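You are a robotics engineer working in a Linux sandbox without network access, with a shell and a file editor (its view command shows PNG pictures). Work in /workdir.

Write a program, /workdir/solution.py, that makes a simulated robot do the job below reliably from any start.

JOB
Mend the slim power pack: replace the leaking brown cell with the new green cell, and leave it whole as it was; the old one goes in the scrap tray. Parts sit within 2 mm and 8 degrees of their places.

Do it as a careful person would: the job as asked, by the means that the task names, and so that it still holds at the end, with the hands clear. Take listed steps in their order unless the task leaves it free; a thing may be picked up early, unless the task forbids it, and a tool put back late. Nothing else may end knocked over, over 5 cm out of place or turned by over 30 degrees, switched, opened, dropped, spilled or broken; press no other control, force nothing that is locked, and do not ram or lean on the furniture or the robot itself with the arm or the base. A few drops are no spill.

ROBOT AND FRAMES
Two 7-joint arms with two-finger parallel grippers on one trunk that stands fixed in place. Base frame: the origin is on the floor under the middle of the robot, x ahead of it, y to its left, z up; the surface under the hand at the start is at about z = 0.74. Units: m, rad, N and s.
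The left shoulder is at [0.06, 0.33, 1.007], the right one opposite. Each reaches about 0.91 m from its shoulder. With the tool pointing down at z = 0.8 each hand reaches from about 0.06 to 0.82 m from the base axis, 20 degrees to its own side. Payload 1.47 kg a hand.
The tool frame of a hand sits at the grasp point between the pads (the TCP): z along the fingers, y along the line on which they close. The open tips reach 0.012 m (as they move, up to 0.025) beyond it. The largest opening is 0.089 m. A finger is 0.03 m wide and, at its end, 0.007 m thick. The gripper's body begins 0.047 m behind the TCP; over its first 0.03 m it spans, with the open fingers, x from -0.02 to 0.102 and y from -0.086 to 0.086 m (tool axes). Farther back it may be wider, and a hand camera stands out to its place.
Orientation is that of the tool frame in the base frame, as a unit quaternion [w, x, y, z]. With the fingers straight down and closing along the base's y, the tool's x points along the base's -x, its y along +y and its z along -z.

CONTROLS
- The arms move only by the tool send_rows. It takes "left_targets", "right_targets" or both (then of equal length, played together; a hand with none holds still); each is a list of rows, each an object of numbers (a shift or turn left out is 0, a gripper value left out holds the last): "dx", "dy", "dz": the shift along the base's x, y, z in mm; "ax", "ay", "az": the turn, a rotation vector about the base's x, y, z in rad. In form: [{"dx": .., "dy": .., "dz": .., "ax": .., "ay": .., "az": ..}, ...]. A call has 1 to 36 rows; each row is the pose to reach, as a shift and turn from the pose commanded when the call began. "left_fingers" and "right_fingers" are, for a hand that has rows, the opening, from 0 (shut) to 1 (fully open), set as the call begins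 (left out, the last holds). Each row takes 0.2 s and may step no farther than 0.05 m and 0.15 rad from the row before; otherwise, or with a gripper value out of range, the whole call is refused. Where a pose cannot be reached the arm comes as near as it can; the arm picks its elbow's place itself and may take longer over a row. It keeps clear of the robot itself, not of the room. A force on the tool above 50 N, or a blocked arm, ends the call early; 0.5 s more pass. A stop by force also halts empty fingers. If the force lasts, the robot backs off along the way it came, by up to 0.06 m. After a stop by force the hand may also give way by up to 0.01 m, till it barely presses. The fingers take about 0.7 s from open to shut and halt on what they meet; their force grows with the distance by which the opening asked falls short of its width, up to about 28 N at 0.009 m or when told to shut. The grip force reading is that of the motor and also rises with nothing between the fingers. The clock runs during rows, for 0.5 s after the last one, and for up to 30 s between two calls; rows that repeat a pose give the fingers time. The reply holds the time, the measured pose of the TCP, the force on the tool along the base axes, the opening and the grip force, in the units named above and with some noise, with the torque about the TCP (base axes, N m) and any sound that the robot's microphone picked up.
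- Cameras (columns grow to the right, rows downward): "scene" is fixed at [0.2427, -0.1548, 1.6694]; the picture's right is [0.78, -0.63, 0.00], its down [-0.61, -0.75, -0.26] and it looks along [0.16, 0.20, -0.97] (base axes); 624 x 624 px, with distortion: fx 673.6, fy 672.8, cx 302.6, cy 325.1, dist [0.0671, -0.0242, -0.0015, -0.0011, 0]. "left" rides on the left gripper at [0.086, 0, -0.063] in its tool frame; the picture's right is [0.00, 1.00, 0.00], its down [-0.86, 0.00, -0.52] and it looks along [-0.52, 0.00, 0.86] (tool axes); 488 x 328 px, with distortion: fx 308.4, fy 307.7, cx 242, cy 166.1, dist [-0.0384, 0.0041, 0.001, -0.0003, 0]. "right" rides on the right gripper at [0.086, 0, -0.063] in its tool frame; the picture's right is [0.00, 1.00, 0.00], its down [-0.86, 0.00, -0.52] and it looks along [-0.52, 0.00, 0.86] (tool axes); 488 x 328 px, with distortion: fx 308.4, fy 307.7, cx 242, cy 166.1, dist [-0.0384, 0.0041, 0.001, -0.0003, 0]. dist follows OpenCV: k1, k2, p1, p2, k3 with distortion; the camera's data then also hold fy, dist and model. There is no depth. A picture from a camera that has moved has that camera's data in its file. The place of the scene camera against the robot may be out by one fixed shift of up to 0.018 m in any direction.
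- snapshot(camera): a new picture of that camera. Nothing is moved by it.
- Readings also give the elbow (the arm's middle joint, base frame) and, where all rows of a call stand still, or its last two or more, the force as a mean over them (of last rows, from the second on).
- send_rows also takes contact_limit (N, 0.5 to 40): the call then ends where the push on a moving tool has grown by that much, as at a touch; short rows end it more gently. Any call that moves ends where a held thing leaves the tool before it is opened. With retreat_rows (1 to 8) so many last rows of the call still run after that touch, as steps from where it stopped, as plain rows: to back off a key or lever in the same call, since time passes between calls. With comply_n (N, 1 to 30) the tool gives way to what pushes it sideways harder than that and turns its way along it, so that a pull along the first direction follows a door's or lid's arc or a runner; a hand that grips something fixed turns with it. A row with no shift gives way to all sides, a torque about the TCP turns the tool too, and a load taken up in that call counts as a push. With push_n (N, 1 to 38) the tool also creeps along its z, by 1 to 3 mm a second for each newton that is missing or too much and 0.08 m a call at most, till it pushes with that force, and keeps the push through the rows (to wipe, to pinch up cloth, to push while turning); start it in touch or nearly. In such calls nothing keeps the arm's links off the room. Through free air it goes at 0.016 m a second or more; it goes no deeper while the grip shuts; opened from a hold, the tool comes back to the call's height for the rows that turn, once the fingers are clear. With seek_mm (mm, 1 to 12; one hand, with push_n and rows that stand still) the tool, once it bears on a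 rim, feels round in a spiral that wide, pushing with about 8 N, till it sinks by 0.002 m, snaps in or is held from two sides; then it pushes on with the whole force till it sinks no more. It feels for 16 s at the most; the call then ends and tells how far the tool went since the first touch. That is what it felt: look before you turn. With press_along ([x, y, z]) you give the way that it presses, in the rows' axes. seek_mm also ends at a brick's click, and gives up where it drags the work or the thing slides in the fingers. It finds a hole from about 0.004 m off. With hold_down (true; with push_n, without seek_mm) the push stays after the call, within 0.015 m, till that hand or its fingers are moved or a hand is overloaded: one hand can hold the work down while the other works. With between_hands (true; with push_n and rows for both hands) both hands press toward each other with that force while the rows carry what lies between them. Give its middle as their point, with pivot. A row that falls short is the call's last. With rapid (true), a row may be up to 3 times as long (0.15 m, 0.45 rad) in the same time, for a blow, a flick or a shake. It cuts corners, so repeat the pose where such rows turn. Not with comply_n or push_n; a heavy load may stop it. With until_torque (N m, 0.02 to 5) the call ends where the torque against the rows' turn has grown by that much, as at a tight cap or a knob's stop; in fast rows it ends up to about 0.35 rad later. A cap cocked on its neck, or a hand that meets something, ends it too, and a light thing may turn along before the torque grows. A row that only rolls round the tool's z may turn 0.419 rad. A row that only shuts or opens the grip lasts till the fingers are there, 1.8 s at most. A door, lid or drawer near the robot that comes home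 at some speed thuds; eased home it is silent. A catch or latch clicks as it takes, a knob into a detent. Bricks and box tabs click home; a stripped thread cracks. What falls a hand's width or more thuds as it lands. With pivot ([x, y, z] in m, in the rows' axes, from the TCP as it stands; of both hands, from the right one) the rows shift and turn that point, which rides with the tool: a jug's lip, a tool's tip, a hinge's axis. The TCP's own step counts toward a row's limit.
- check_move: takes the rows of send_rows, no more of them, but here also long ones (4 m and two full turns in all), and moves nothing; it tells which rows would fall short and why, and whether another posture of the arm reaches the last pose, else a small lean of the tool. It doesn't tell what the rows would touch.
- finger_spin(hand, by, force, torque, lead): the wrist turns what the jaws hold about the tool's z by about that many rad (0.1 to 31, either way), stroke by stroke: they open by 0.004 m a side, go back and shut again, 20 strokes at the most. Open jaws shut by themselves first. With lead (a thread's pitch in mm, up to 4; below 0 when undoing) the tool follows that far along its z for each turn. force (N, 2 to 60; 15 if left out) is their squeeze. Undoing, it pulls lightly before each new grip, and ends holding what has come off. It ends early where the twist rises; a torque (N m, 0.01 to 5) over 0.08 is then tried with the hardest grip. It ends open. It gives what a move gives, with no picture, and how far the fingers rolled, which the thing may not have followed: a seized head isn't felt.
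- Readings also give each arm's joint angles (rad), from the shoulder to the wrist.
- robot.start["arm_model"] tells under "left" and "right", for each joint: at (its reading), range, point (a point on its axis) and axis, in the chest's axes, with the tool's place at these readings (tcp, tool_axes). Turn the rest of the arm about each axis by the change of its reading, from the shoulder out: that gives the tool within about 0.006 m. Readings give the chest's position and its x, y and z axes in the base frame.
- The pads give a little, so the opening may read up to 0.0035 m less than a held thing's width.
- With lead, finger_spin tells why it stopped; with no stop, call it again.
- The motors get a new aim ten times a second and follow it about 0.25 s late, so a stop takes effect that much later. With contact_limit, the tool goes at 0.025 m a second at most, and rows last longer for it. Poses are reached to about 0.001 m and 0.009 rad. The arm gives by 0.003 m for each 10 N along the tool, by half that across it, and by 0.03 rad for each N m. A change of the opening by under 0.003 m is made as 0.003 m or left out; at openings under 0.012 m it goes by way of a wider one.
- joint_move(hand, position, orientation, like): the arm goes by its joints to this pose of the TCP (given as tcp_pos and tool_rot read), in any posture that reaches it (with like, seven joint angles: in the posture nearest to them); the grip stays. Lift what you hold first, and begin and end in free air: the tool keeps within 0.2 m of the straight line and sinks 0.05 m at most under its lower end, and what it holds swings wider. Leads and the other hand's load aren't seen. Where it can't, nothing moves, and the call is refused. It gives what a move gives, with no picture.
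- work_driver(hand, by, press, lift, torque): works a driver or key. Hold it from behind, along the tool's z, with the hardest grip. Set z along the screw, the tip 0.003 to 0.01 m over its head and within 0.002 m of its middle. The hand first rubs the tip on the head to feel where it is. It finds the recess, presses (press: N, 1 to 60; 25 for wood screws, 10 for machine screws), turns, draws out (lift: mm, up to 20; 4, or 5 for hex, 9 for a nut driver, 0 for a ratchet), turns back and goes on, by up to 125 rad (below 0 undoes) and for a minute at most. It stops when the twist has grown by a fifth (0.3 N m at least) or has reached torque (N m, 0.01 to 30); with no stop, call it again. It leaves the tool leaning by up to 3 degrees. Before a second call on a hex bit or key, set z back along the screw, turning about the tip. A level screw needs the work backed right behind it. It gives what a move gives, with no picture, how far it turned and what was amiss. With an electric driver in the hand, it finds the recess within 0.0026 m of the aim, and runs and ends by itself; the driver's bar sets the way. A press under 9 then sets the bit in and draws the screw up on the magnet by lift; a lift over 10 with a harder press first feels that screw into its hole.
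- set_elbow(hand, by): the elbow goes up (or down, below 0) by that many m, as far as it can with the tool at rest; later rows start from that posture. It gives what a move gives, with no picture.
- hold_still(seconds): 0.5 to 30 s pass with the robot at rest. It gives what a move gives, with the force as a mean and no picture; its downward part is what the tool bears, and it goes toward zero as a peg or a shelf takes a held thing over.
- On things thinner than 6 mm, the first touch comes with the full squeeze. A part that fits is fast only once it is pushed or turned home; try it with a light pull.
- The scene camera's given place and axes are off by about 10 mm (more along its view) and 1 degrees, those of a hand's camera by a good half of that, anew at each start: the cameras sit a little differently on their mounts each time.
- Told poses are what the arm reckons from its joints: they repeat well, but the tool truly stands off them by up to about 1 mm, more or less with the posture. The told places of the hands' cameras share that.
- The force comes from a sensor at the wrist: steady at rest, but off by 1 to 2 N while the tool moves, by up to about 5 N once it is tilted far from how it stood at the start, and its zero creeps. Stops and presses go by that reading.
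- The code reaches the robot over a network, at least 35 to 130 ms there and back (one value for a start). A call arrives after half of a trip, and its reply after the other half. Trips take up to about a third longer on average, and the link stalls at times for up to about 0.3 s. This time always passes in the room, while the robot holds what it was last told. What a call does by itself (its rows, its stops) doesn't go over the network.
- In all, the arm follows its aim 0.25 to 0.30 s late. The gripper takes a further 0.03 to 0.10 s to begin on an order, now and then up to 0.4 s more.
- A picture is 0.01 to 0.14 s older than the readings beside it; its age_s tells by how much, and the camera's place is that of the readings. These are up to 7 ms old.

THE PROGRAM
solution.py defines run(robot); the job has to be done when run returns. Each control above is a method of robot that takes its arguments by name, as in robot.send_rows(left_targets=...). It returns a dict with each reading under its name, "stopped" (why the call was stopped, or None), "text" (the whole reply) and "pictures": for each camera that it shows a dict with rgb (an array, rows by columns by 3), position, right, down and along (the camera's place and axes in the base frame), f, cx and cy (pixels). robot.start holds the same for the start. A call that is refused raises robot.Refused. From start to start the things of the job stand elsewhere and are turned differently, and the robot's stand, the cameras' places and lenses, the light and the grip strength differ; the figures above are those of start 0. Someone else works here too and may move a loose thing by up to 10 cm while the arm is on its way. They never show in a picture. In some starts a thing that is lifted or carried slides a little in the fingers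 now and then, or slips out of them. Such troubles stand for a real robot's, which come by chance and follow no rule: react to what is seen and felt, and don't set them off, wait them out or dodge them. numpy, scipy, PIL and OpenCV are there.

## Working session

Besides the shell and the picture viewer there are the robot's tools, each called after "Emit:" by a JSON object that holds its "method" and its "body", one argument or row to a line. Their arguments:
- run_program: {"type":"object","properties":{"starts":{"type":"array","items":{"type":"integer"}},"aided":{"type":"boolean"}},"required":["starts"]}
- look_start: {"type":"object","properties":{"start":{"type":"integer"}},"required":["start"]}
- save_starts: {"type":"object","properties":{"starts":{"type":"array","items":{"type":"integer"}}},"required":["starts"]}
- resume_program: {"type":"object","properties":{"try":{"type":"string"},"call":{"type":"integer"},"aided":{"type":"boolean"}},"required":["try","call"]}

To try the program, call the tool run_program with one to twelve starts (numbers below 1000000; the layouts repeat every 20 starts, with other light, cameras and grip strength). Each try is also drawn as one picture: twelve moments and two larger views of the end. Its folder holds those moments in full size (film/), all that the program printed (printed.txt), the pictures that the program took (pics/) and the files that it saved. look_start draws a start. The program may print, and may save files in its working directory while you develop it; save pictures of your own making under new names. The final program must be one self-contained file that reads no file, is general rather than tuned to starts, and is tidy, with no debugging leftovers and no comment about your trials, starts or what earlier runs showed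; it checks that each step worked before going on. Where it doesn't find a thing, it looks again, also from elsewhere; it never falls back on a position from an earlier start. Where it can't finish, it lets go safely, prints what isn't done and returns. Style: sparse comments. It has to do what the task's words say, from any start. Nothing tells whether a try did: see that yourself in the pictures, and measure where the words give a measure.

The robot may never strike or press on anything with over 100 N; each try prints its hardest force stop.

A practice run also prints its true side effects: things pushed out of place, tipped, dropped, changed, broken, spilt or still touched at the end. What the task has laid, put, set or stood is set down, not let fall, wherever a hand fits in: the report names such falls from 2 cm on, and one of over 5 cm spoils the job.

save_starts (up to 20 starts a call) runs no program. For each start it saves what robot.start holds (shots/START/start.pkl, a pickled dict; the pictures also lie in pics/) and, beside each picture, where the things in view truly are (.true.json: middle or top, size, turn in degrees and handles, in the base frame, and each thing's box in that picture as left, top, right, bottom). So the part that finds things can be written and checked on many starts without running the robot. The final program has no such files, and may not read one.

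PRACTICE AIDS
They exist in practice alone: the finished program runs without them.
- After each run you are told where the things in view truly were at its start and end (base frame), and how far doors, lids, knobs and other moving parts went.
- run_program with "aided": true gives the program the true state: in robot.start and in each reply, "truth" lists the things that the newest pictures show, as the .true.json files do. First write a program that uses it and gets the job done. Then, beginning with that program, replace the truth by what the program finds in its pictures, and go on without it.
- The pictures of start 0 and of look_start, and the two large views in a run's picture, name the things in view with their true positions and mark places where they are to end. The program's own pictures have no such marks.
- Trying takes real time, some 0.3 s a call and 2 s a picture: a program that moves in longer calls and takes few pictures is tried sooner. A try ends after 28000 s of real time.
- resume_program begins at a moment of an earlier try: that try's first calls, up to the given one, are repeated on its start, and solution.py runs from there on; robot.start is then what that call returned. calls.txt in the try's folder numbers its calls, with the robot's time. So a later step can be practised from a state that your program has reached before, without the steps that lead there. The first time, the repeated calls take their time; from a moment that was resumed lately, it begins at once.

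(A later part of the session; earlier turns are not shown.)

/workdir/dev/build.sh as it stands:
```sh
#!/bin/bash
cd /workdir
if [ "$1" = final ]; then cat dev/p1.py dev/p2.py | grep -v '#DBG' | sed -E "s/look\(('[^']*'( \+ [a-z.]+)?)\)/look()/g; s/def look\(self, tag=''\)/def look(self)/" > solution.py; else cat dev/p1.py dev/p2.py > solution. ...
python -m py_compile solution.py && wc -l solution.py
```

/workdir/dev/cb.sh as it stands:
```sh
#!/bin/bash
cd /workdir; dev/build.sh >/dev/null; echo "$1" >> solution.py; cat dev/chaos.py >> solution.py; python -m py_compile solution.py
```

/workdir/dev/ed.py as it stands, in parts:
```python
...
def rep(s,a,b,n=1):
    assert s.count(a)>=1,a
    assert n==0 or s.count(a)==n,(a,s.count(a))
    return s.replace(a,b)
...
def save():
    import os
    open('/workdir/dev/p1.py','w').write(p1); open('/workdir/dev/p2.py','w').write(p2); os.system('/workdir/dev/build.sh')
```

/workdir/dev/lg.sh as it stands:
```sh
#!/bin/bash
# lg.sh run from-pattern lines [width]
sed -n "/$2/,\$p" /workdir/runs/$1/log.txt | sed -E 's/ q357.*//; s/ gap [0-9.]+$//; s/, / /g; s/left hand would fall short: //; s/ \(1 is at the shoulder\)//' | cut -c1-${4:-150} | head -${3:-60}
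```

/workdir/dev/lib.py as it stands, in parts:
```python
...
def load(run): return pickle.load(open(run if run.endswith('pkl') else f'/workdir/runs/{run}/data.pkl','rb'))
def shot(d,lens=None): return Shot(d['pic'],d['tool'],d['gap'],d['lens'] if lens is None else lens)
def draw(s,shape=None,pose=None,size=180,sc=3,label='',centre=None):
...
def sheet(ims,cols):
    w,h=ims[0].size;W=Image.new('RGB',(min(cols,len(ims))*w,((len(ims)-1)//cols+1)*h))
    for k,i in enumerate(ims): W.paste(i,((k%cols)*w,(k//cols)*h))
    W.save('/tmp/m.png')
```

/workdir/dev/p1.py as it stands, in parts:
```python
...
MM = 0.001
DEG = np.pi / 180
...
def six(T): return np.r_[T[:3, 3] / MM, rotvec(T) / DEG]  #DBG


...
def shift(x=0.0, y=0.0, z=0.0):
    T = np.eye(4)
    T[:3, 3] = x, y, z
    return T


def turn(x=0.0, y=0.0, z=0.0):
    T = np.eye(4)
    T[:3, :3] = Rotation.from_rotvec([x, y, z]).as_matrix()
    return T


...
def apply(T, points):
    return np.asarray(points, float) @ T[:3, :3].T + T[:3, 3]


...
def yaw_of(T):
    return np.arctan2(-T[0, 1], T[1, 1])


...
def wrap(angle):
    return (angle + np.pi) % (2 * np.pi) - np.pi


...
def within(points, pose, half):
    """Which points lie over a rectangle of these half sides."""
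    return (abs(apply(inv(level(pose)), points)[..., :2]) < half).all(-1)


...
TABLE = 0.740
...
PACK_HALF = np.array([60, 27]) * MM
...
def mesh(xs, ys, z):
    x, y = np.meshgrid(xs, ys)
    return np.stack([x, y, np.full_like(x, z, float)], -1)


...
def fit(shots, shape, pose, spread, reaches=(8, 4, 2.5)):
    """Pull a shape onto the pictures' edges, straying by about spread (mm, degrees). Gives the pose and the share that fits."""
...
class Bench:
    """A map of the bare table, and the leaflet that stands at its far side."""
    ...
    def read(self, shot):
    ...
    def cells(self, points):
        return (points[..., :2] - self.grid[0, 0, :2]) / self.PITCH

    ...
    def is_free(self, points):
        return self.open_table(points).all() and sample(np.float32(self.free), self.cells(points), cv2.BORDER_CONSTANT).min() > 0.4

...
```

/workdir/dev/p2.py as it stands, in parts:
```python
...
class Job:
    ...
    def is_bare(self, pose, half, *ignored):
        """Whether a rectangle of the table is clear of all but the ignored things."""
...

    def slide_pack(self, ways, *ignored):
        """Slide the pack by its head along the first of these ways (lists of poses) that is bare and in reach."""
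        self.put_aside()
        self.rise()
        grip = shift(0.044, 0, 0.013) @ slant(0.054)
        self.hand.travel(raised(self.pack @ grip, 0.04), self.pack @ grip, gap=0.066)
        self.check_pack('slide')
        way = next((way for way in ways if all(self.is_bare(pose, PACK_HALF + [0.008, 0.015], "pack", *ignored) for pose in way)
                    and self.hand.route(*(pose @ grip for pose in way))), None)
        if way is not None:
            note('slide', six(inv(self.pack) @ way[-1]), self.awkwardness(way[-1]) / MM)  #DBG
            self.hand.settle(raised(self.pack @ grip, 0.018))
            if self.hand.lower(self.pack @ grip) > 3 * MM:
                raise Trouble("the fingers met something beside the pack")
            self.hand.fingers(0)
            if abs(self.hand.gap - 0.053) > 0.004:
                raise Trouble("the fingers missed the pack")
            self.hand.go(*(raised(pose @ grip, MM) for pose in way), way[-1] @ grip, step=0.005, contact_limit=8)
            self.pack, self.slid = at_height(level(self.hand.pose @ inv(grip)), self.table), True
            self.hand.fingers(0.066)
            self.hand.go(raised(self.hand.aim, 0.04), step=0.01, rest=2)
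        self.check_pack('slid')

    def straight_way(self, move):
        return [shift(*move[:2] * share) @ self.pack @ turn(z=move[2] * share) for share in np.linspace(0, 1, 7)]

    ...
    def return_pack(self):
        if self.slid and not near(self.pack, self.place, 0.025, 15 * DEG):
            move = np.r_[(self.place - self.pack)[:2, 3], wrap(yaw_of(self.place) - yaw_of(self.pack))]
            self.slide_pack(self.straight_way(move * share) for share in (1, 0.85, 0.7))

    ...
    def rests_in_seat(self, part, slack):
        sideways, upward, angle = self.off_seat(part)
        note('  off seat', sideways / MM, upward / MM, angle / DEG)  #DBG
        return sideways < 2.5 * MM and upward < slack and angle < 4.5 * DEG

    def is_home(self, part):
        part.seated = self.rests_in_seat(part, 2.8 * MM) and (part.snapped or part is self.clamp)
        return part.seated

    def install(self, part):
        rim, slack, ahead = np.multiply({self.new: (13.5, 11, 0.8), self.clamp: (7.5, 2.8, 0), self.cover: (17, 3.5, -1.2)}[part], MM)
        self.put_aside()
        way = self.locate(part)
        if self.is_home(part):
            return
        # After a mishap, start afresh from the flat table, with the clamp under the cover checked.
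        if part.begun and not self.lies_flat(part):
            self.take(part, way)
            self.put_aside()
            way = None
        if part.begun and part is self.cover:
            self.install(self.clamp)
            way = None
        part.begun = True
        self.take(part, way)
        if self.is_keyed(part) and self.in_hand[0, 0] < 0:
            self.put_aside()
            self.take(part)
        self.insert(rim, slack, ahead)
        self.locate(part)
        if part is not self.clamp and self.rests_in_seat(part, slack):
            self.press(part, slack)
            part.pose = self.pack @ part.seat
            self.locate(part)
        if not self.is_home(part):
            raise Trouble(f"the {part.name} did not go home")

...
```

View /workdir/runs/040_start52/film.png

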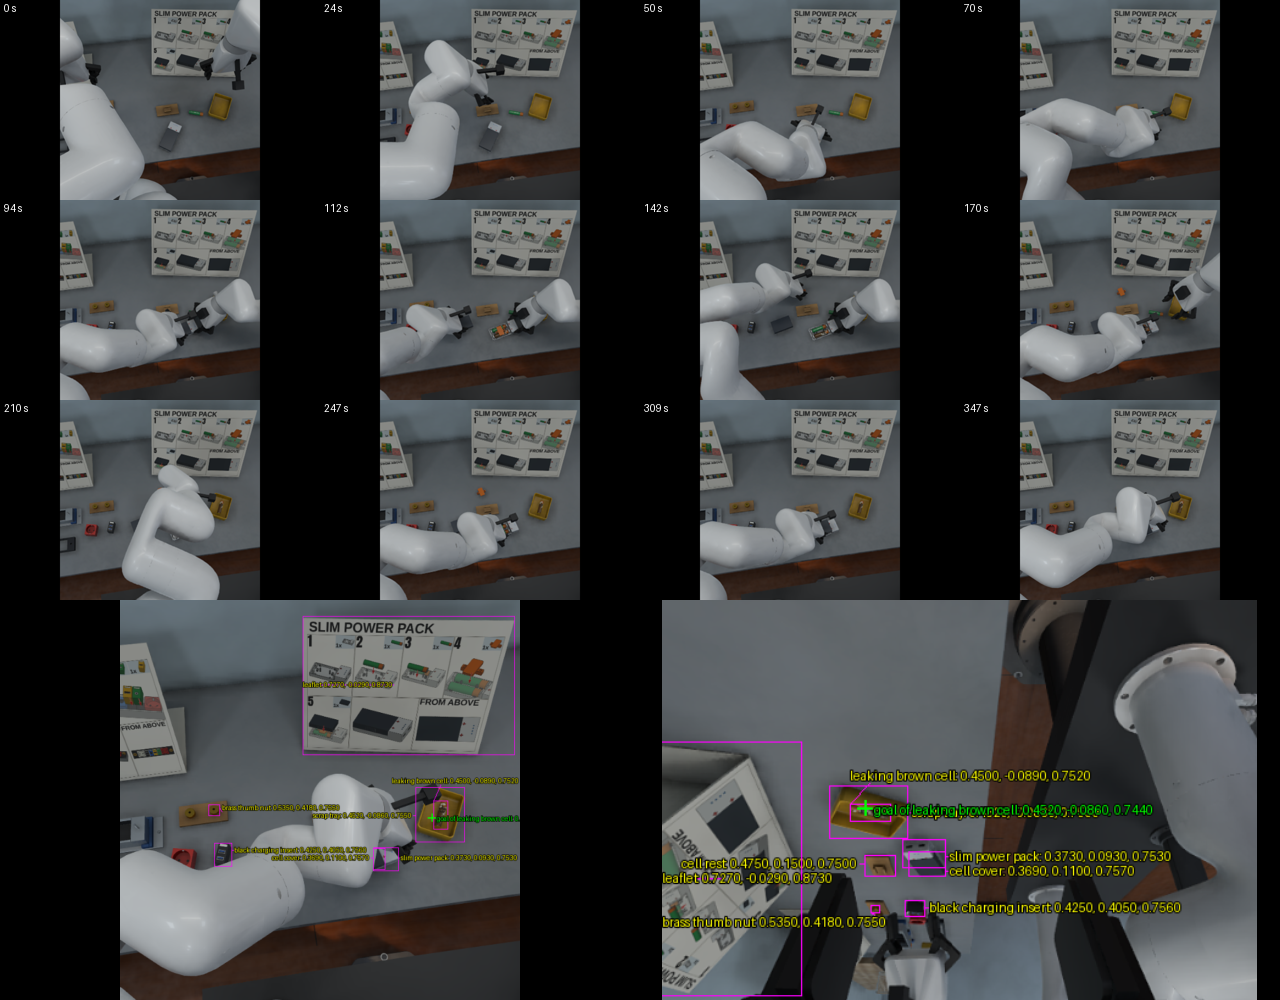

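```bash
cd /workdir; cat dev/lib.py; cat dev/show.py; cat dev/resume.py; sed -n 1,32p runs/040_start52/log.txt | cut -c1-160
```

```text
exec(open('/workdir/dev/p1.py').read())
import glob,sys,os,json
from PIL import Image, ImageDraw
np.set_printoptions(precision=2,suppress=True,linewidth=200)
KEY={'cover':('cell cover',10),'clamp':('cell clamp',5.7),'old':('leaking brown cell',0),'new':('green cell',0),'tray':('scrap tray',15),'pack':('slim power pack',-13.5),'rest':('cell rest',0)}
def tru(d,name,close=None):
    k,dz=KEY[name];t=[t for t in d['truth'] or [] if t['name']==k]
    if not t: return None
    if close is not None: t.sort(key=lambda t:norm(np.array(t['centre'])-close[:3,3]))
    return flat(*t[0]['centre'],t[0]['yaw']*DEG)@shift(z=dz*MM)
def load(run): return pickle.load(open(run if run.endswith('pkl') else f'/workdir/runs/{run}/data.pkl','rb'))
def shot(d,lens=None): return Shot(d['pic'],d['tool'],d['gap'],d['lens'] if lens is None else lens)
def draw(s,shape=None,pose=None,size=180,sc=3,label='',centre=None):
    c=s.pixels(pose[:3,3]) if centre is None else np.array(centre);o=(c-size/2).round().astype(int)
    im=Image.fromarray((255*(s.image/2.2).clip(0,1)**0.65).astype('uint8')).crop((*o,*(o+size))).resize((int(size*sc),)*2,Image.BICUBIC);dr=ImageDraw.Draw(im)
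    if shape:
        for lines,colour,least in shape(apply(inv(pose),s.eye[:3,3])/MM):
            uv,n,f=s.edges(pose,lines,colour,2.5,least);P=apply(pose,lines[0]);m=s.pixels(P);vis=s.sees(P)
            for a,b,nn,ok,v in zip(m,uv,n,f,vis):
                x,y=(a-o+0.5)*sc;good=ok and abs((a-b)@nn)<1.2
                dr.ellipse((x-1,y-1,x+1,y+1),fill=(0,0,255) if not v else (0,255,255) if good else (255,0,0))
    dr.text((3,3),label,fill=(255,255,0));return im
def sheet(ims,cols):
    w,h=ims[0].size;W=Image.new('RGB',(min(cols,len(ims))*w,((len(ims)-1)//cols+1)*h))
    for k,i in enumerate(ims): W.paste(i,((k%cols)*w,(k//cols)*h))
    W.save('/tmp/m.png')
# show.py run cols scale crop idx[:part] ...   draws shots with the model overlay
import sys,pickle
exec(open('/workdir/dev/p1.py').read())
from PIL import Image, ImageDraw
run,cols,sc,crop=sys.argv[1],int(sys.argv[2]),float(sys.argv[3]),tuple(map(int,sys.argv[4].split(',')))
items=[(run,a) if '/' not in a else a.split('/') for a in sys.argv[5:]]
w,h=int((crop[2]-crop[0])*sc),int((crop[3]-crop[1])*sc)
W=Image.new('RGB',(min(cols,len(items))*w,((len(items)-1)//cols+1)*h));C={}
for k,(r,a) in enumerate(items):
    if r not in C: C[r]=pickle.load(open(f'/workdir/runs/{r}/data.pkl','rb'))
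    d=C[r][int(a)];s=Shot(d['pic'],d['tool'],d['gap'],d['lens'])
    im=Image.fromarray((255*(s.image/2.2).clip(0,1)**0.65).astype('uint8')).crop(crop).resize((w,h),Image.BICUBIC)
    ImageDraw.Draw(im).text((3,3),f"{r} #{a} {d['tag']}",fill=(255,255,0))
    W.paste(im,((k%cols)*w,(k//cols)*h))
W.save('/tmp/m.png')
# resume.py run shot experiment.py : build solution.py that restores the job as it was at that shot
import sys,pickle,base64,re
run,i,exp=sys.argv[1],int(sys.argv[2]),sys.argv[3]
D=pickle.load(open(f'runs/{run}/data.pkl','rb'));d=D[i]
st={k:d[k] for k in('lens','pack','held','in_hand')}
calls=[int(l.split()[0]) for l in open(f'runs/{run}/calls.txt') if 'snapshot' in l]
print('resume at call',calls[i]-1,'or',calls[i])
src=open('dev/p1.py').read()+open('dev/p2.py').read()
src+=f'''
import base64
def run(robot):
    robot.start=dict(robot.start,**robot.hold_still(seconds=0.5))
    job=Job(robot);st=pickle.loads(base64.b64decode({base64.b64encode(pickle.dumps(st))!r}))
    job.lens,job.pack,job.in_hand=st['lens'],st['pack'],st['in_hand'];job.table=job.pack[2,3]
    job.held={{p.name:p for p in(job.cover,job.clamp,job.old,job.new)}}.get(st['held'])
    try: experiment(job)
    except Exception:
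        import traceback; note(traceback.format_exc()); print(LOG[-1][-600:])
    pickle.dump(job.dump, open('data.pkl', 'wb')); open('log.txt', 'w').write('\\n'.join(LOG) + '\\n')
'''+open(exp).read()
open('solution.py','w').write(src)
== find the things
detour 3 [0, -1, 0]
detour 3 [0, -1, 0]
#0 survey t 21.1 gap 88.8 q357 [-0.3 0.5 -2.0]
#1 survey t 23.8 gap 88.8 q357 [-0.0 0.6 -1.7]
#2 survey t 26.6 gap 88.8 q357 [0.2 0.6 -1.4]
#3 survey t 29.3 gap 88.8 q357 [0.3 0.4 -1.0]
calib [2.3 -4.8 0.9 -0.3 6.0 -7.8 0.0 0.0 0.0 0.0] miss x100 18.7 56 0
leaflet [630.1 -11.9] -10.0 83.4
search new cell 100.0 err [2.2, 0.5, -3.4, -0.2] tilt 0
search tray 100.0 err [-0.3, 1.1, 0.0, -0.1] tilt 0
== measure the pack
#4 cal t 42.1 gap 88.8 q357 [0.2 0.6 -0.4]
  pack [-0.0 2.1 -0.0] 6 err [0.4, 0.4, 0.5, 0.0] tilt 0
#5 cal t 44.7 gap 88.8 q357 [-0.9 0.8 -1.4]
  pack [-0.5 -0.1 -0.1] 6 err [-0.0, 0.2, 0.5, -0.1] tilt 0
#6 cal t 47.7 gap 88.8 q357 [-0.8 1.5 -0.7]
  pack [0.2 0.4 0.1] 6 err [0.2, 0.6, 0.5, 0.0] tilt 0
#7 cal t 50.1 gap 88.8 q357 [-1.4 0.6 -0.6]
  pack [0.0 0.2 0.0] 6 err [0.2, 0.8, 0.5, 0.0] tilt 0
#8 cal t 52.9 gap 88.8 q357 [-1.4 1.1 -1.1]
  pack [-0.0 -0.1 -0.2] 6 err [0.2, 0.7, 0.5, -0.1] tilt 0
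calib [2.5 -5.2 1.1 -4.3 4.1 -7.6 -0.2 -0.0 -0.0 1.4] miss x100 41.5 56 5
== bring the pack within reach
awkward 139.9
#9 slide t 58.3 gap 66.1 q357 [-1.4 1.3 -1.3]
  pack [0.2 -0.1 -0.0] 6 err [0.1, 0.6, 0.5, -0.1] tilt 0
slide [50.0 -38.4 0.0 0.0 0.0 -43.0] 39.6
#10 slid t 74.2 gap 66.1 q357 [-1.5 0.8 -1.5]
  pack [-0.5 -0.3 0.2] 6 err [-0.2, 0.3, 0.5, 0.1] tilt 0
== take the cover off
#11 before holder t 77.6 gap 66.1 q357 [-1.1 0.6 -1.5]
```

```bash
cd /workdir; cat > /tmp/a.py <<'E'
exec(open('/workdir/dev/lib.py').read())
D=load('040_start52')
shots=[shot(d,D[4]['lens']) for d in D[:4]]
b=Bench(shots,TABLE)
place=D[9]['pack'];now=D[49]['pack']
b.free|=within(b.grid,place,PACK_HALF+0.022)
im=cv2.resize(np.uint8(np.dstack([b.free*120+b.seen*60]*3)),None,fx=3,fy=3,interpolation=0)
move=np.r_[(place-now)[:2,3],wrap(yaw_of(place)-yaw_of(now))]
for sh in np.linspace(0,1,7):
    P=shift(*move[:2]*sh)@now@turn(z=move[2]*sh);half=PACK_HALF+[.008,.015]
    patch=apply(P,mesh(*(np.linspace(-h,h,int(h/.0015)) for h in half),0))
    ok=b.is_free(patch);print(sh,ok)
    c=apply(P,[[half[0]*a,half[1]*c,0] for a,c in((1,1),(1,-1),(-1,-1),(-1,1))])
    cv2.polylines(im,[np.int32(b.cells(c)*3)],True,(0,255,0) if ok else (255,0,0))
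Image.fromarray(im[600:1200,150:750]).save('/tmp/m2.png')
D=load('040_start57')
ims=[]
for i in (43,44):
    pass
S=[shot(D[43]),shot(D[44])];seat=D[44]['pack']@shift(-.017,0,.027)
for start,sp in((seat,(6,6,5,5,5,8)),(seat@shift(z=.001),(6,6,5,.3,.3,8)),(seat@shift(z=.001),(6,6,5,1,1,8)),(seat@turn(x=-4.8*DEG),(6,6,5,5,5,8))):
    p,sh=fit(S,cover_shape,start,sp,(12,6,3,2.5));print(six(inv(seat)@p),sh)
    if len(ims)<4: ims+=[draw(s,cover_shape,p,260,1.6) for s in S]
sheet(ims,2)
E
python /tmp/a.py
```

```text
0.0 False
0.16666666666666666 True
0.3333333333333333 True
0.5 True
0.6666666666666666 True
0.8333333333333333 True
1.0 True
[ 1.98 -0.46  1.07  0.5   2.54  0.09] 0.7525773195876289
[ 1.82 -0.4   0.34  0.04  0.15  0.07] 0.676923076923077
[ 1.87 -0.45  0.57  0.25  1.02  0.13] 0.7487179487179487
[ 1.84  0.31  1.06 -4.95  0.73 -0.21] 0.9230769230769231
```

View /tmp/m2.png

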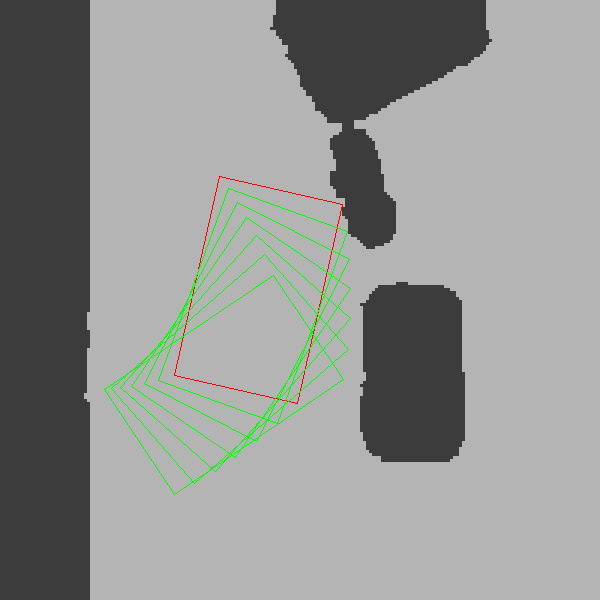

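View /tmp/m.png

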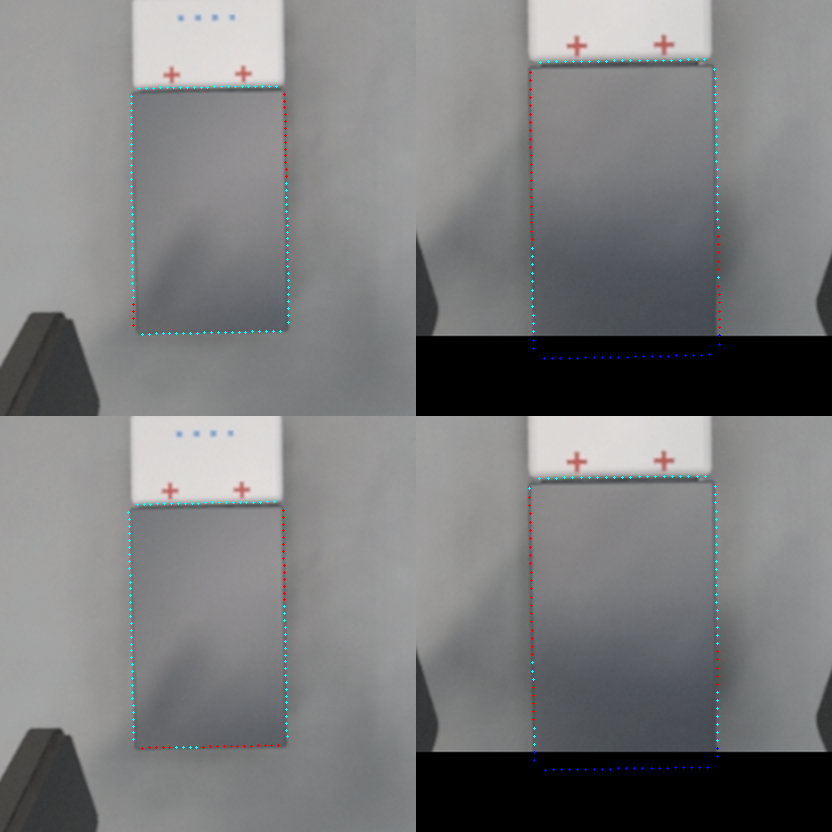

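```bash
cd /workdir; python - <<'E'
import glob,re
import numpy as np
rows=[]
for f in sorted(glob.glob('runs/03[0-9]_*/log.txt')+glob.glob('runs/04*/log.txt')):
    L=open(f).read().splitlines()
    for i,l in enumerate(L):
        m=re.match(r'\s+off seat (\S+) (\S+) (\S+)',l)
        if m and 'pinpoint' in L[i-1]:
            s,u,a=map(float,m.groups())
            if s<6: rows.append((L[i-1].split()[1],s,u,a,L[i-1].split('tilt')[-1],f.split('/')[1]))
for k in('cover','clamp','new'):
    R=[r for r in rows if r[0]==k];A=np.array([r[1:4] for r in R])
    print(k,len(R),np.percentile(A,[50,90,97],0).round(1).tolist())
    for r in R:
        if r[3]>3 or r[1]>1.9 or (k!='new' and r[2]>2.0): print('   ',r)
E
grep -l TROUBLE runs/039*/log.txt runs/040*/log.txt; for r in runs/039* runs/040*; do echo $r $(grep -c 'no route' $r/log.txt) $(grep -c 'search' $r/log.txt) $(grep -c '^slide' $r/log.txt) $(grep -c 'round' $r/log.txt) $(grep -c ' miss ' $r/log.txt); done
```

```text
cover 52 [[0.6, 0.8, 0.8], [0.8, 1.6, 1.9], [0.9, 2.3, 3.9]]
    ('cover', 0.7, 2.2, 0.7, ' 0', '038_start35')
    ('cover', 0.4, 2.7, 1.0, ' 0', '039_start46')
    ('cover', 0.7, 2.4, 1.7, ' 0', '039_start49')
    ('cover', 0.5, 1.1, 4.9, ' 0', '040_start57')
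    ('cover', 0.5, 1.0, 5.0, ' 0', '040_start57')
clamp 30 [[0.4, 0.0, 0.8], [0.8, 1.1, 1.3], [1.3, 2.4, 1.6]]
    ('clamp', 2.4, 8.2, 0.6, ' 0', '038_start29')
new 57 [[0.3, 3.5, 1.0], [0.5, 5.3, 1.8], [0.7, 6.1, 2.2]]
    ('new', 0.4, 6.5, 7.0, ' 21', '037_start29')
runs/040_start57/log.txt
runs/039_start40 0 2 0 0 2
runs/039_start41 0 3 0 0 2
runs/039_start42 33 2 0 0 5
runs/039_start43 0 2 0 0 2
runs/039_start44 0 2 0 0 2
runs/039_start45 0 2 0 0 2
runs/039_start46 0 2 0 0 3
runs/039_start47 0 2 0 0 5
runs/039_start48 0 2 2 0 3
runs/039_start49 0 2 0 0 3
runs/039_start50 2 6 0 2 2
runs/039_start51 0 7 0 1 3
runs/040_start52 0 2 1 0 2
runs/040_start53 0 2 0 0 5
runs/040_start54 0 3 0 0 5
runs/040_start55 0 2 0 0 2
runs/040_start56 0 3 0 0 2
runs/040_start57 0 2 0 0 3
runs/040_start58 4 2 0 0 3
runs/040_start59 6 2 2 0 2
```

```bash
cd /workdir; grep -n -B2 -A2 'no route' runs/039_start42/log.txt | cut -c1-170 | awk 'NR<14 || NR>34' | head -40; grep -A6 -B8 'round' runs/039_start50/log.txt | cut -c1-140 | head -50; grep -A4 -B8 'round' runs/039_start51/log.txt | cut -c1-140 | head -40
```

```text
78-  brown 475
79-== fit the new cell
80:no route [0, 1, 0, 0, 0] left hand would fall short: row 5, 6, 7, 8, 9 (row 5: the arm is stretched; short by 0.006 m and 0.419 rad; no clear posture reach
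81:no route [0, 0, 1, 0, 0, 0, 0] left hand would fall short: row 7, 8, 9, 10, 11 (row 7: the arm is stretched; short by 0.009 m and 0.524 rad; no clear posture rea
82:no route [0, 0, 1, 0, 0, 0, 0] left hand would fall short: row 9, 10, 11, 12 (row 9: the arm is stretched; short by 0.101 m and 0.0 rad; no clear posture reaches
83-#22 aside new cell t 155.8 gap 88.8 q357 [0.2 0.6 -1.3]
84-#23 above new cell t 157.5 gap 45.9 q357 [0.1 0.6 -1.2]
--
89-#24 lifted t 169.9 gap 15.8 q357 [0.2 0.6 -1.2]
90-  held new cell [0.6 -0.1 -0.2 0.0 0.3 -0.0] 68.8 err [-0.3, 1.2, -1.1, -0.3] tilt 2
91:no route [0, 1, 0, 0] left hand would fall short: row 6, 7, 8, 9 (row 6: the arm is stretched; short by 0.017 m and 0.611 rad; no clear posture reaches 
92:no route [0, 0, 1, 0, 0, 0] left hand would fall short: row 7, 8, 9, 10, 11 (row 7: the arm is stretched; short by 0.004 m and 0.105 rad; no clear posture rea
93:no route [0, 0, 1, 0, 0, 0] left hand would fall short: row 9, 10, 11 (row 9: the arm is stretched; short by 0.102 m and 0.0 rad; no clear posture reaches the
115:no route [0, 0, 0, 0] left hand would fall short: row 3, 4, 5, 6, 7 (row 3: the arm is stretched; short by 0.016 m and 0.227 rad; no clear posture reach
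116:no route [0, 0, 0, 0, 0, 0] left hand would fall short: row 5, 6, 7, 8, 9 (row 5: the arm is stretched; short by 0.019 m and 0.279 rad; no clear posture reach
117:no route [0, 0, 0, 0, 0, 0] left hand would fall short: row 8, 9, 10 (row 8: joint 7 at its end (1 is at the shoulder); short by 0.155 m and 0.0 rad; no clear
118:no route [0, 1, 0, 0] left hand would fall short: row 5, 6, 7, 8, 9 (row 5: the arm is stretched; short by 0.013 m and 0.244 rad; no clear posture reach
119:no route [0, 0, 1, 0, 0, 0] left hand would fall short: row 7, 8, 9, 10, 11 (row 7: the arm is stretched; short by 0.026 m and 0.489 rad; no clear posture rea
120:no route [0, 0, 1, 0, 0, 0] left hand would fall short: row 10, 11, 12 (row 10: the arm is stretched; short by 0.157 m and 0.0 rad; no clear posture reaches t
121-detour 3 [0, 1, 0, 0]
122-spot [-120.0 -60.0 8.0]
  pack [-0.5 -0.0 0.1] 6 err [-0.5, 0.0, 0.8, 0.5] tilt 0
  pinpoint clamp share 100.0 z 13.5 tilt [-2.5 -0.3] err [0.3, 0.1, 1.4, 0.4] tilt 1
  off seat 1.1 0.8 2.6
== put the cover back
#38 aside cover t 252.0 gap 88.8 q357 [0.8 0.1 -2.1]
#39 above cover t 253.6 gap 84.0 q357 [0.8 0.0 -2.0]
search cover 62.0 
search cover 62.0 
#40 round t 258.3 gap 88.8 q357 [0.8 0.1 -2.0]
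search cover 62.0 
#41 round t 261.5 gap 88.8 q357 [0.9 0.2 -2.0]
search cover 73.6 err [-0.5, -0.9, -2.2, -0.3] tilt 0
#42 aside cover t 265.1 gap 88.8 q357 [0.8 0.1 -2.2]
#43 above cover t 266.8 gap 84.0 q357 [0.8 0.1 -2.1]
  pinpoint cover share 95.5 z -0.6 tilt [1.2 -0.8] err [0.5, -0.6, -0.3, -0.4] tilt 0
  off seat 118.9 -7.5 0.7
short -0.0
#31 aside clamp t 223.0 gap 88.4 q357 [0.2 1.2 -1.8]
#32 above clamp t 224.8 gap 70.3 q357 [0.2 1.2 -1.9]
search clamp 62.0 
search clamp 100.0 err [62.9, -55.2, -1.2, 177.5] tilt 0
#33 aside clamp t 230.0 gap 88.8 q357 [0.2 1.2 -1.8]
#34 above clamp t 231.8 gap 69.9 q357 [0.2 1.2 -1.9]
search clamp 62.0 
search clamp 62.0 
#35 round t 235.1 gap 88.8 q357 [0.1 0.8 -1.5]
search clamp 100.0 err [0.4, 0.7, -2.2, 179.7] tilt 0
#36 aside clamp t 238.2 gap 88.8 q357 [0.0 1.0 -1.9]
#37 above clamp t 240.0 gap 69.9 q357 [0.0 1.1 -2.0]
  pinpoint clamp share 100.0 z -0.4 tilt [0.6 -0.1] err [0.4, 0.3, -0.9, 179.6] tilt 0
```

```bash
cd /workdir; cat dev/ed.py; cat > /tmp/e.py <<'E'
exec(open('/workdir/dev/ed.py').read())
p2=rep(p2,'''    def slide_pack(self, ways, *ignored):''','''    def slide_pack(self, ways, *ignored, margin=(0.008, 0.015)):''')
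p2=rep(p2,'''all(self.is_bare(pose, PACK_HALF + [0.008, 0.015], "pack", *ignored) for pose in way)''','''all(self.is_bare(pose, PACK_HALF + margin, "pack", *ignored) for pose in way[1:])''')
p2=rep(p2,'''            self.slide_pack(self.straight_way(move * share) for share in (1, 0.85, 0.7))''','''            self.slide_pack((self.straight_way(move * share) for share in (1, 0.85, 0.7)), margin=(0.002, 0.006))''')
p2=rep(p2,'''upward < slack and angle < 4.5 * DEG''','''upward < slack and angle < 6 * DEG''')
p2=rep(p2,'''self.rests_in_seat(part, 2.8 * MM) and''','''self.rests_in_seat(part, (4.5 if part is self.cover else 3.2) * MM) and''')
p2=rep(p2,'''self.rests_in_seat(part, slack):
            self.press''','''self.rests_in_seat(part, slack + MM):
            self.press''')
save()
E
python /tmp/e.py && dev/cb.sh "SEED=5;PROB=0.7;DIST=[0,8,15,22,30,40,60];WHO=['cover','clamp','old cell','new cell']"
```

```text
p1=open('/workdir/dev/p1.py').read(); p2=open('/workdir/dev/p2.py').read()
def rep(s,a,b,n=1):
    assert s.count(a)>=1,a
    assert n==0 or s.count(a)==n,(a,s.count(a))
    return s.replace(a,b)
def between(s,a,b,new):
    i=s.index(a); j=s.index(b,i); return s[:i]+new+s[j:]
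def save():
    import os
    open('/workdir/dev/p1.py','w').write(p1); open('/workdir/dev/p2.py','w').write(p2); os.system('/workdir/dev/build.sh')
1406 solution.py
```

Emit:
{"method": "run_program", "body": {
  "starts": [72,61,63,66,68,79],
  "aided": true
}}

```text
start 72: the program ran to its end; ended at 614 s after 434 calls; force stops 0; side effects: none; picture: runs/041_start72/film.png
truly, at the start (base frame, m): slim power pack middle [0.349, 0.157, 0.753], turned -34.0 degrees; green cell middle [0.44, 0.025, 0.748], turned -109.0 degrees; cell cover middle [0.335, 0.166, 0.757], turned -34.0 degrees; w scrap top [0.452, -0.086, 0.744], turned 151.0 degrees; scrap tray middle [0.452, -0.086, 0.755], turned 151.0 degrees; black charging insert middle [0.425, 0.405, 0.756], turned -107.0 degrees; cell rest middle [0.475, 0.15, 0.75], turned -90.0 degrees; brass thumb nut middle [0.535, 0.418, 0.755], turned 90.0 degrees; red mains insert middle [0.425, 0.49, 0.756], turned -102.0 degrees; nut board middle [0.535, 0.445, 0.747], turned -90.0 degrees; brass thumb nut middle [0.535, 0.472, 0.755], turned 90.0 degrees; leaflet middle [0.727, -0.028, 0.873], turned -100.0 degrees
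truly, at the end (base frame, m): slim power pack middle [0.35, 0.157, 0.753], turned -35.0 degrees; cell cover middle [0.336, 0.167, 0.757], turned -35.0 degrees; leaking brown cell middle [0.452, -0.085, 0.752], turned -29.0 degrees; w scrap top [0.452, -0.086, 0.744], turned 151.0 degrees; cell rest middle [0.475, 0.15, 0.75], turned -90.0 degrees; scrap tray middle [0.452, -0.086, 0.755], turned 151.0 degrees; black charging insert middle [0.425, 0.405, 0.756], turned -107.0 degrees; brass thumb nut middle [0.535, 0.418, 0.755], turned 90.0 degrees; leaflet middle [0.727, -0.028, 0.873], turned -100.0 degrees; nut board middle [0.535, 0.445, 0.747], turned -90.0 degrees; red mains insert middle [0.425, 0.49, 0.756], turned -102.0 degrees; brass thumb nut middle [0.535, 0.472, 0.755], turned 90.0 degrees
there is no room to set the clamp down  131.9
CHAOS drop old cell [38.9 -1.3 32.1]
the left hand was stopped on its way  207.9
CHAOS drop new cell [24.8 -2.1 32.0]
the left hand was stopped on its way  311.8
CHAOS drop cover [-0.7 2.2 29.0]
the left hand was stopped on its way  465.9
The pack is mended and the old cell is in the scrap tray.

start 61: the program ran to its end; ended at 926 s after 671 calls; force stops 0; side effects: none; picture: runs/041_start61/film.png
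truly, at the start (base frame, m): slim power pack middle [0.523, -0.052, 0.753], turned -70.0 degrees; green cell middle [0.454, 0.053, 0.748], turned 158.0 degrees; cell cover middle [0.517, -0.036, 0.757], turned -70.0 degrees; w scrap top [0.475, -0.24, 0.744], turned -90.0 degrees; scrap tray middle [0.475, -0.24, 0.755], turned -90.0 degrees; cell rest middle [0.475, 0.2, 0.75], turned -90.0 degrees; leaflet middle [0.733, -0.064, 0.873], turned -102.0 degrees; refill board middle [0.455, -0.58, 0.757], turned -90.0 degrees
truly, at the end (base frame, m): slim power pack middle [0.456, -0.076, 0.753], turned -47.0 degrees; cell cover middle [0.444, -0.063, 0.757], turned -47.0 degrees; leaking brown cell middle [0.475, -0.24, 0.752], turned -92.0 degrees; w scrap top [0.475, -0.24, 0.744], turned -90.0 degrees; scrap tray middle [0.475, -0.24, 0.755], turned -90.0 degrees; leaflet middle [0.733, -0.064, 0.873], turned -102.0 degrees; cell rest middle [0.475, 0.2, 0.75], turned -90.0 degrees
CHAOS drop cover [-1.9 -57.1 29.0]
the left hand was stopped on its way  84.6
the place is out of the right hand's reach 149.7
CHAOS drop clamp [-11.9 -1.2 23.2]
the left hand was stopped on its way  217.7
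CHAOS drop old cell [11.2 -1.6 32.0]
the left hand was stopped on its way  306.1
CHAOS drop new cell [-6.5 -43.5 32.1]
the left hand was stopped on its way  369.8
CHAOS drop cover [2.2 -23.1 29.0]
the left hand was stopped on its way  514.2
the cover did not go home  621.4
the cover came down on something  646.7
the cover came down on something  655.5
Stopped because there is no room to set the cover down. Not done: put the cover back.
there is no room to set the cover down  720.9
there is no room to set the cover down  740.7
there is no room to set the cover down  755.7
there is no room to set the cover down  772.7
the pack has moved  920.9

start 63: the program ran to its end; ended at 752 s after 542 calls; force stops 0; side effects: none; picture: runs/041_start63/film.png
truly, at the start (base frame, m): slim power pack middle [0.568, 0.02, 0.753], turned -96.0 degrees; green cell middle [0.485, 0.066, 0.748], turned -95.0 degrees; cell cover middle [0.569, 0.038, 0.757], turned -96.0 degrees; w scrap top [0.419, -0.104, 0.744], turned -38.0 degrees; cell rest middle [0.475, 0.2, 0.75], turned -90.0 degrees; scrap tray middle [0.419, -0.104, 0.755], turned -38.0 degrees; black charging insert middle [0.425, 0.455, 0.756], turned -107.0 degrees; brass thumb nut middle [0.535, 0.468, 0.755], turned 90.0 degrees; nut board middle [0.535, 0.495, 0.747], turned -90.0 degrees
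truly, at the end (base frame, m): slim power pack middle [0.568, 0.021, 0.753], turned -96.0 degrees; cell clamp middle [0.575, 0.037, 0.764], turned 84.0 degrees; green cell middle [0.582, 0.035, 0.752], turned -96.0 degrees; green cell middle [0.557, 0.038, 0.752], turned -96.0 degrees; cell cover middle [0.4, 0.035, 0.75], turned -95.0 degrees; leaking brown cell middle [0.493, -0.079, 0.748], turned -89.0 degrees; w scrap top [0.418, -0.104, 0.744], turned -38.0 degrees; leaflet middle [0.757, 0.015, 0.873], turned -84.0 degrees; scrap tray middle [0.418, -0.104, 0.755], turned -38.0 degrees; cell rest middle [0.475, 0.2, 0.75], turned -90.0 degrees; ink refill middle [0.455, -0.55, 0.797], turned -90.0 degrees; refill board middle [0.455, -0.58, 0.757], turned -90.0 degrees; refill spring middle [0.455, -0.61, 0.754], turned -90.0 degrees; ballpoint barrel middle [0.475, -0.75, 0.793], turned -90.0 degrees
CHAOS drop cover [-0.5 -28.3 29.0]
the left hand was stopped on its way  83.2
the cover was not found  131.2
the cover was not found  175.2
the cover was not found  231.1
CHAOS drop old cell [3.7 -11.8 32.4]
the left hand was stopped on its way  463.2
the fingers met something beside the old c 482.8
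CHAOS drop new cell [-1.6 -1.3 32.1]
the left hand was stopped on its way  508.1
CHAOS drop clamp [-11.5 1.0 23.2]
the left hand was stopped on its way  631.1
the fingers met something beside the clamp 651.0
the fingers met something beside the clamp 658.8
the fingers met something beside the clamp 666.3
Stopped because the fingers met something beside the clamp. Not done: put the clamp back; put the cover back.

start 66: the program ran to its end; ended at 677 s after 481 calls; force stops 0; side effects: none; picture: runs/041_start66/film.png
truly, at the start (base frame, m): slim power pack middle [0.382, -0.013, 0.753], turned -128.0 degrees; green cell middle [0.357, 0.236, 0.748], turned 161.0 degrees; cell cover middle [0.393, 0.001, 0.757], turned -128.0 degrees; w scrap top [0.425, -0.19, 0.744], turned -90.0 degrees; scrap tray middle [0.425, -0.19, 0.755], turned -90.0 degrees; cell rest middle [0.425, 0.25, 0.75], turned -90.0 degrees; leaflet middle [0.683, 0.015, 0.873], turned -103.0 degrees; refill board middle [0.405, -0.53, 0.757], turned -90.0 degrees; refill spring middle [0.405, -0.56, 0.754], turned -90.0 degrees
truly, at the end (base frame, m): slim power pack middle [0.454, 0.111, 0.753], turned -124.0 degrees; cell clamp middle [0.481, 0.105, 0.757], turned -125.0 degrees; green cell middle [0.474, 0.117, 0.752], turned -124.0 degrees; green cell middle [0.357, 0.236, 0.748], turned 161.0 degrees; cell cover middle [0.325, 0.058, 0.75], turned -128.0 degrees; leaking brown cell middle [0.453, 0.131, 0.752], turned -124.0 degrees; w scrap top [0.425, -0.19, 0.744], turned -90.0 degrees; cell rest middle [0.425, 0.25, 0.75], turned -90.0 degrees; leaflet middle [0.683, 0.015, 0.873], turned -103.0 degrees; ink refill middle [0.405, -0.5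, 0.797], turned -90.0 degrees; scrap tray middle [0.425, -0.19, 0.755], turned -90.0 degrees; refill board middle [0.405, -0.53, 0.757], turned -90.0 degrees
CHAOS drop cover [-0.5 -18.0 29.0]
the left hand was stopped on its way  82.5
CHAOS drop clamp [1.8 18.1 23.2]
the left hand was stopped on its way  179.3
the fingers met something beside the clamp 235.8
the fingers missed the clamp  254.1
the clamp was not found  296.4
Stopped because the clamp was not found. Not done: take the clamp out; tell the cells apart; put the old cell in the scrap tray; fit the new cell; put the clamp back; put the cover back.

start 68: the program ran to its end; ended at 622 s after 447 calls; force stops 0; side effects: none; picture: runs/041_start68/film.png
truly, at the start (base frame, m): slim power pack middle [0.328, 0.067, 0.753], turned -69.0 degrees; green cell middle [0.392, 0.204, 0.754], turned -88.0 degrees; cell cover middle [0.322, 0.083, 0.757], turned -69.0 degrees; w scrap top [0.425, -0.19, 0.744], turned -90.0 degrees; scrap tray middle [0.425, -0.19, 0.755], turned -90.0 degrees; cell rest middle [0.379, 0.266, 0.75], turned -71.0 degrees; leaflet middle [0.627, 0.137, 0.873], turned -78.0 degrees; black charging insert middle [0.375, 0.505, 0.756], turned -107.0 degrees; brass thumb nut middle [0.485, 0.518, 0.755], turned 90.0 degrees; nut board middle [0.485, 0.545, 0.747], turned -90.0 degrees; brass thumb nut middle [0.485, 0.572, 0.755], turned 90.0 degrees; red mains insert middle [0.375, 0.59, 0.756], turned -102.0 degrees
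truly, at the end (base frame, m): slim power pack middle [0.329, 0.067, 0.753], turned -69.0 degrees; cell cover middle [0.323, 0.083, 0.757], turned -69.0 degrees; leaking brown cell middle [0.425, -0.19, 0.752], turned -90.0 degrees; w scrap top [0.425, -0.19, 0.744], turned -90.0 degrees; scrap tray middle [0.425, -0.19, 0.755], turned -90.0 degrees; cell rest middle [0.379, 0.267, 0.75], turned -71.0 degrees; leaflet middle [0.627, 0.137, 0.873], turned -78.0 degrees
CHAOS drop cover [-0.1 4.5 29.0]
the left hand was stopped on its way  105.9
CHAOS drop old cell [5.6 2.7 32.1]
the left hand was stopped on its way  227.7
CHAOS drop new cell [-2.9 0.2 32.2]
the left hand was stopped on its way  318.6
CHAOS drop cover [4.0 63.7 29.0]
the left hand was stopped on its way  500.3
The pack is mended and the old cell is in the scrap tray.

start 79: the program ran to its end; ended at 321 s after 243 calls; force stops 0; side effects: none; picture: runs/041_start79/film.png
truly, at the start (base frame, m): slim power pack middle [0.631, 0.079, 0.753], turned -66.0 degrees; green cell middle [0.399, 0.281, 0.748], turned 176.0 degrees; cell cover middle [0.624, 0.095, 0.757], turned -66.0 degrees; w scrap top [0.611, -0.082, 0.744], turned -160.0 degrees; scrap tray middle [0.611, -0.082, 0.755], turned -160.0 degrees; cell rest middle [0.409, 0.2, 0.75], turned -123.0 degrees; leaflet middle [0.82, -0.08, 0.873], turned -92.0 degrees; black charging insert middle [0.475, 0.455, 0.756], turned -107.0 degrees
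truly, at the end (base frame, m): slim power pack middle [0.629, 0.059, 0.753], turned -94.0 degrees; cell clamp middle [0.688, 0.109, 0.746], turned 58.0 degrees; green cell middle [0.643, 0.074, 0.752], turned -94.0 degrees; green cell middle [0.399, 0.281, 0.748], turned 176.0 degrees; cell cover middle [0.542, 0.084, 0.75], turned -94.0 degrees; leaking brown cell middle [0.618, 0.076, 0.752], turned -94.0 degrees; w scrap top [0.611, -0.082, 0.744], turned -160.0 degrees; scrap tray middle [0.611, -0.082, 0.755], turned -160.0 degrees; leaflet middle [0.82, -0.08, 0.873], turned -92.0 degrees; cell rest middle [0.409, 0.2, 0.75], turned -123.0 degrees; refill board middle [0.505, -0.58, 0.757], turned -90.0 degrees
CHAOS drop cover [-0.3 0.1 20.9]
the cover slipped out of the fingers  99.7
CHAOS drop clamp [-37.5 -4.0 23.2]
the left hand was stopped on its way  178.7
the clamp is out of reach  196.9
the clamp is out of reach  210.7
the clamp is out of reach  222.5
Stopped because the clamp is out of reach. Not done: take the clamp out; tell the cells apart; put the old cell in the scrap tray; fit the new cell; put the clamp back; put the cover back.
```

```bash
cd /workdir; dev/lg.sh 041_start63 'CHAOS drop old' 42 175; echo ......; dev/lg.sh 041_start63 'CHAOS drop clamp' 24 175
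```

```text
CHAOS drop old cell [3.7 -11.8 32.4]
 stop left the held thing left the tool [-0.1 0.2 0.1]
TROUBLE the left hand was stopped on its way [(' pack' [0.568 -0.1 0.753] -95.0 0) (' cell' [0.582 -0.085 0.752] -95.0 0) (' cell' [0.49 0.066 0.748] -95.0 34) ('cover' [0.4 0
awkward 0.0
#81 aside old cell t 466.8
#82 above old cell t 468.6
  pack [0.4 0.1 0.1] 6 err [1.3 -0.2 0.5 -0.0] tilt 0
search old cell 62.0 
search old cell 96.2 err [0.8 -0.4 -0.7 0.5] tilt 14
#83 aside old cell t 475.5
#84 above old cell t 477.3
  pinpoint old cell share 91.5 z -0.3 tilt [0.0 0.2] err [1.0 0.1 -0.4 0.2] tilt 14
 stop left touch's [0.1 0.6 0.6]
short 13.2
TROUBLE the fingers met something beside the old cell [(' pack' [0.568 -0.1 0.753] -95.0 0) (' cell' [0.582 -0.086 0.752] -95.0 0) (' cell' [0.49 0.066 0.748] -95.0 34) ('cove
awkward 0.0
#85 in tray t 486.2
  tray [0.9 0.1 -0.3] 100.0 err [-0.3 -1.0 -0.9 179.5] tilt 0
  brown 248
== fit the new cell
#86 aside new cell t 489.0
#87 above new cell t 490.8
  pinpoint new cell share 94.7 z -0.1 tilt [-0.0 0.1] err [0.9 -0.3 -0.2 -0.5] tilt 34
  off seat 163.3 -4.0 0.5
short -0.2
grip new cell 16.0 [0.0 0.3 0.1] 27.8
#88 lifted t 503.6
  held new cell [0.3 -0.0 0.0 0.0 -0.0 0.2] 39.4 err [1.1 -0.3 -0.1 -0.3] tilt 33
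CHAOS drop new cell [-1.6 -1.3 32.1]
 stop left the held thing left the tool [-0.3 0.1 0.2]
TROUBLE the left hand was stopped on its way [(' pack' [0.568 -0.1 0.753] -95.0 0) ('clamp' [0.6 0.028 0.746] -104.0 0) (' cell' [0.582 -0.086 0.752] -95.0 0) (' cell' [0.49 0
awkward 0.0
#89 aside new cell t 511.7
#90 above new cell t 513.5
  pack [0.2 -0.1 0.1] 6 err [0.5 -0.5 0.5 0.1] tilt 0
  pinpoint new cell share 100.0 z 9.9 tilt [0.0 8.4] err [0.1 -0.8 -0.1 -0.3] tilt 35
  off seat 0.3 5.9 8.4
short -0.3
grip new cell 16.0 [0.0 0.0 0.4] 28.1
#91 lifted t 526.3
  held new cell [-0.1 -0.2 0.1 -0.0 -0.1 0.3] 42.6 err [0.5 -0.8 -0.6 -0.1] tilt 35
spot [140.0 -100.0 8.0]
......
CHAOS drop clamp [-11.5 1.0 23.2]
 stop left the held thing left the tool [-0.1 0.6 -0.1]
TROUBLE the left hand was stopped on its way [(' pack' [0.57 -0.104 0.753] -94.0 0) ('clamp' [0.6 0.028 0.782] -104.0 0) (' cell' [0.558 -0.087 0.752] -94.0 38) ('cover' [0.4 
awkward 0.0
#107 aside clamp t 634.2
#108 above clamp t 636.0
  pack [-0.7 8.7 -5.9] 6 err [0.8 -0.5 0.5 0.3] tilt 0
  pack [0.2 0.2 -0.3] 6 err [1.0 -0.3 0.5 0.0] tilt 0
search clamp 62.0 
search clamp 62.0 
#109 round t 643.8
search clamp 71.7 err [-1.5 1.6 -2.8 1.4] tilt 32
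#110 aside clamp t 647.0
#111 above clamp t 648.8
  pack [-0.2 0.0 0.2] 6 err [0.8 -0.3 0.5 0.2] tilt 0
  pinpoint clamp share 86.3 z 16.8 tilt [31.0 0.3] err [-1.0 -3.3 -1.6 -0.2] tilt 32
  off seat 8.8 4.1 31.0
 stop left out of reach [-0.2 0.3 0.3]
short 28.0
TROUBLE the fingers met something beside the clamp [(' pack' [0.579 -0.104 0.753] -100.0 0) ('clamp' [0.587 -0.088 0.764] 80.0 32) (' cell' [0.594 -0.09 0.752] -100.0 1) (' ce
awkward 15.8
#112 aside clamp t 654.8
#113 above clamp t 656.6
  pack [0.1 -0.2 -0.0] 6 err [0.9 -0.5 0.5 0.2] tilt 0
```

```bash
cd /workdir; python dev/show.py 041_start63 3 0.9 0,0,488,328 84 85 111 041_start66/25 041_start66/27 041_start66/31; grep -h brown runs/03[5-9]*/log.txt runs/04*/log.txt | grep '^  brown' | awk '{print $2}' | sort -n | tr '\n' ' '; dev/lg.sh 041_start66 'CHAOS drop clamp' 45 165
```

```text
248 317 323 359 372 391 392 413 414 422 426 434 439 440 441 443 450 459 459 460 463 464 465 475 477 490 500 516 552 585 620 669 CHAOS drop clamp [1.8 18.1 23.2]
 stop left the held thing left the tool [0.5 -0.2 0.0]
TROUBLE the left hand was stopped on its way [(' pack' [0.382 -0.012 0.753] -128.0 0) ('clamp' [0.392 0.0 0.782] -129.0 1) (' cell' [0.402 -0.007 0.752] -128.0 1) ('
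detour 3 [0 -1 0]
awkward 52.0
#23 aside clamp t 197.1
#24 above clamp t 198.9
  pack [-0.0 -0.1 0.1] 6 err [-0.5 -0.1 0.5 -0.3] tilt 0
search clamp 62.0 
search clamp 62.0 
#25 round t 206.7
search clamp 62.0 
#26 round t 210.6
search clamp 62.0 
#27 round t 214.6
search clamp 62.0 
#28 round t 218.0
search clamp 75.5 err [0.1 -1.4 -5.5 179.6] tilt 60
#29 aside clamp t 222.6
#30 above clamp t 224.4
  pack [-0.0 0.0 0.0] 6 err [-0.6 -0.1 0.5 -0.2] tilt 0
  pinpoint clamp share 76.4 z 7.2 tilt [58.0 2.8] err [-0.6 4.7 -4.2 156.2] tilt 60
 stop left touch's [1.0 -0.6 1.0]
short 5.1
TROUBLE the fingers met something beside the clamp [(' pack' [0.382 -0.012 0.753] -128.0 0) ('clamp' [0.411 -0.018 0.757] -127.0 60) (' cell' [0.402 -0.007 0.752] -1
awkward 51.9
#31 aside clamp t 239.9
#32 above clamp t 241.7
  pack [0.2 -0.4 -0.1] 6 err [-0.4 -0.5 0.5 -0.3] tilt 0
  pinpoint clamp share 75.9 z 7.9 tilt [58.6 1.9] err [-0.2 4.5 -3.4 156.3] tilt 60
 stop left touch's [0.7 -0.2 0.9]
short 3.2
grip clamp 11.5 [0.6 -0.9 -0.5] 27.9
TROUBLE the fingers missed the clamp [(' pack' [0.382 -0.012 0.753] -128.0 0) ('clamp' [0.411 -0.018 0.757] -127.0 60) (' cell' [0.402 -0.007 0.752] -128.0 1) (' cel
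awkward 52.1
#33 aside clamp t 259.7
#34 above clamp t 261.4
  pack [2.1 -8.2 5.0] 6 err [-1.0 -0.5 0.5 -0.4] tilt 0
  pack [0.2 0.1 -0.0] 6 err [-0.8 -0.3 0.5 -0.4] tilt 0
search clamp 62.0 
search clamp 62.0 
#35 round t 267.9
search clamp 62.0 
#36 round t 271.5
search clamp 62.0 
```

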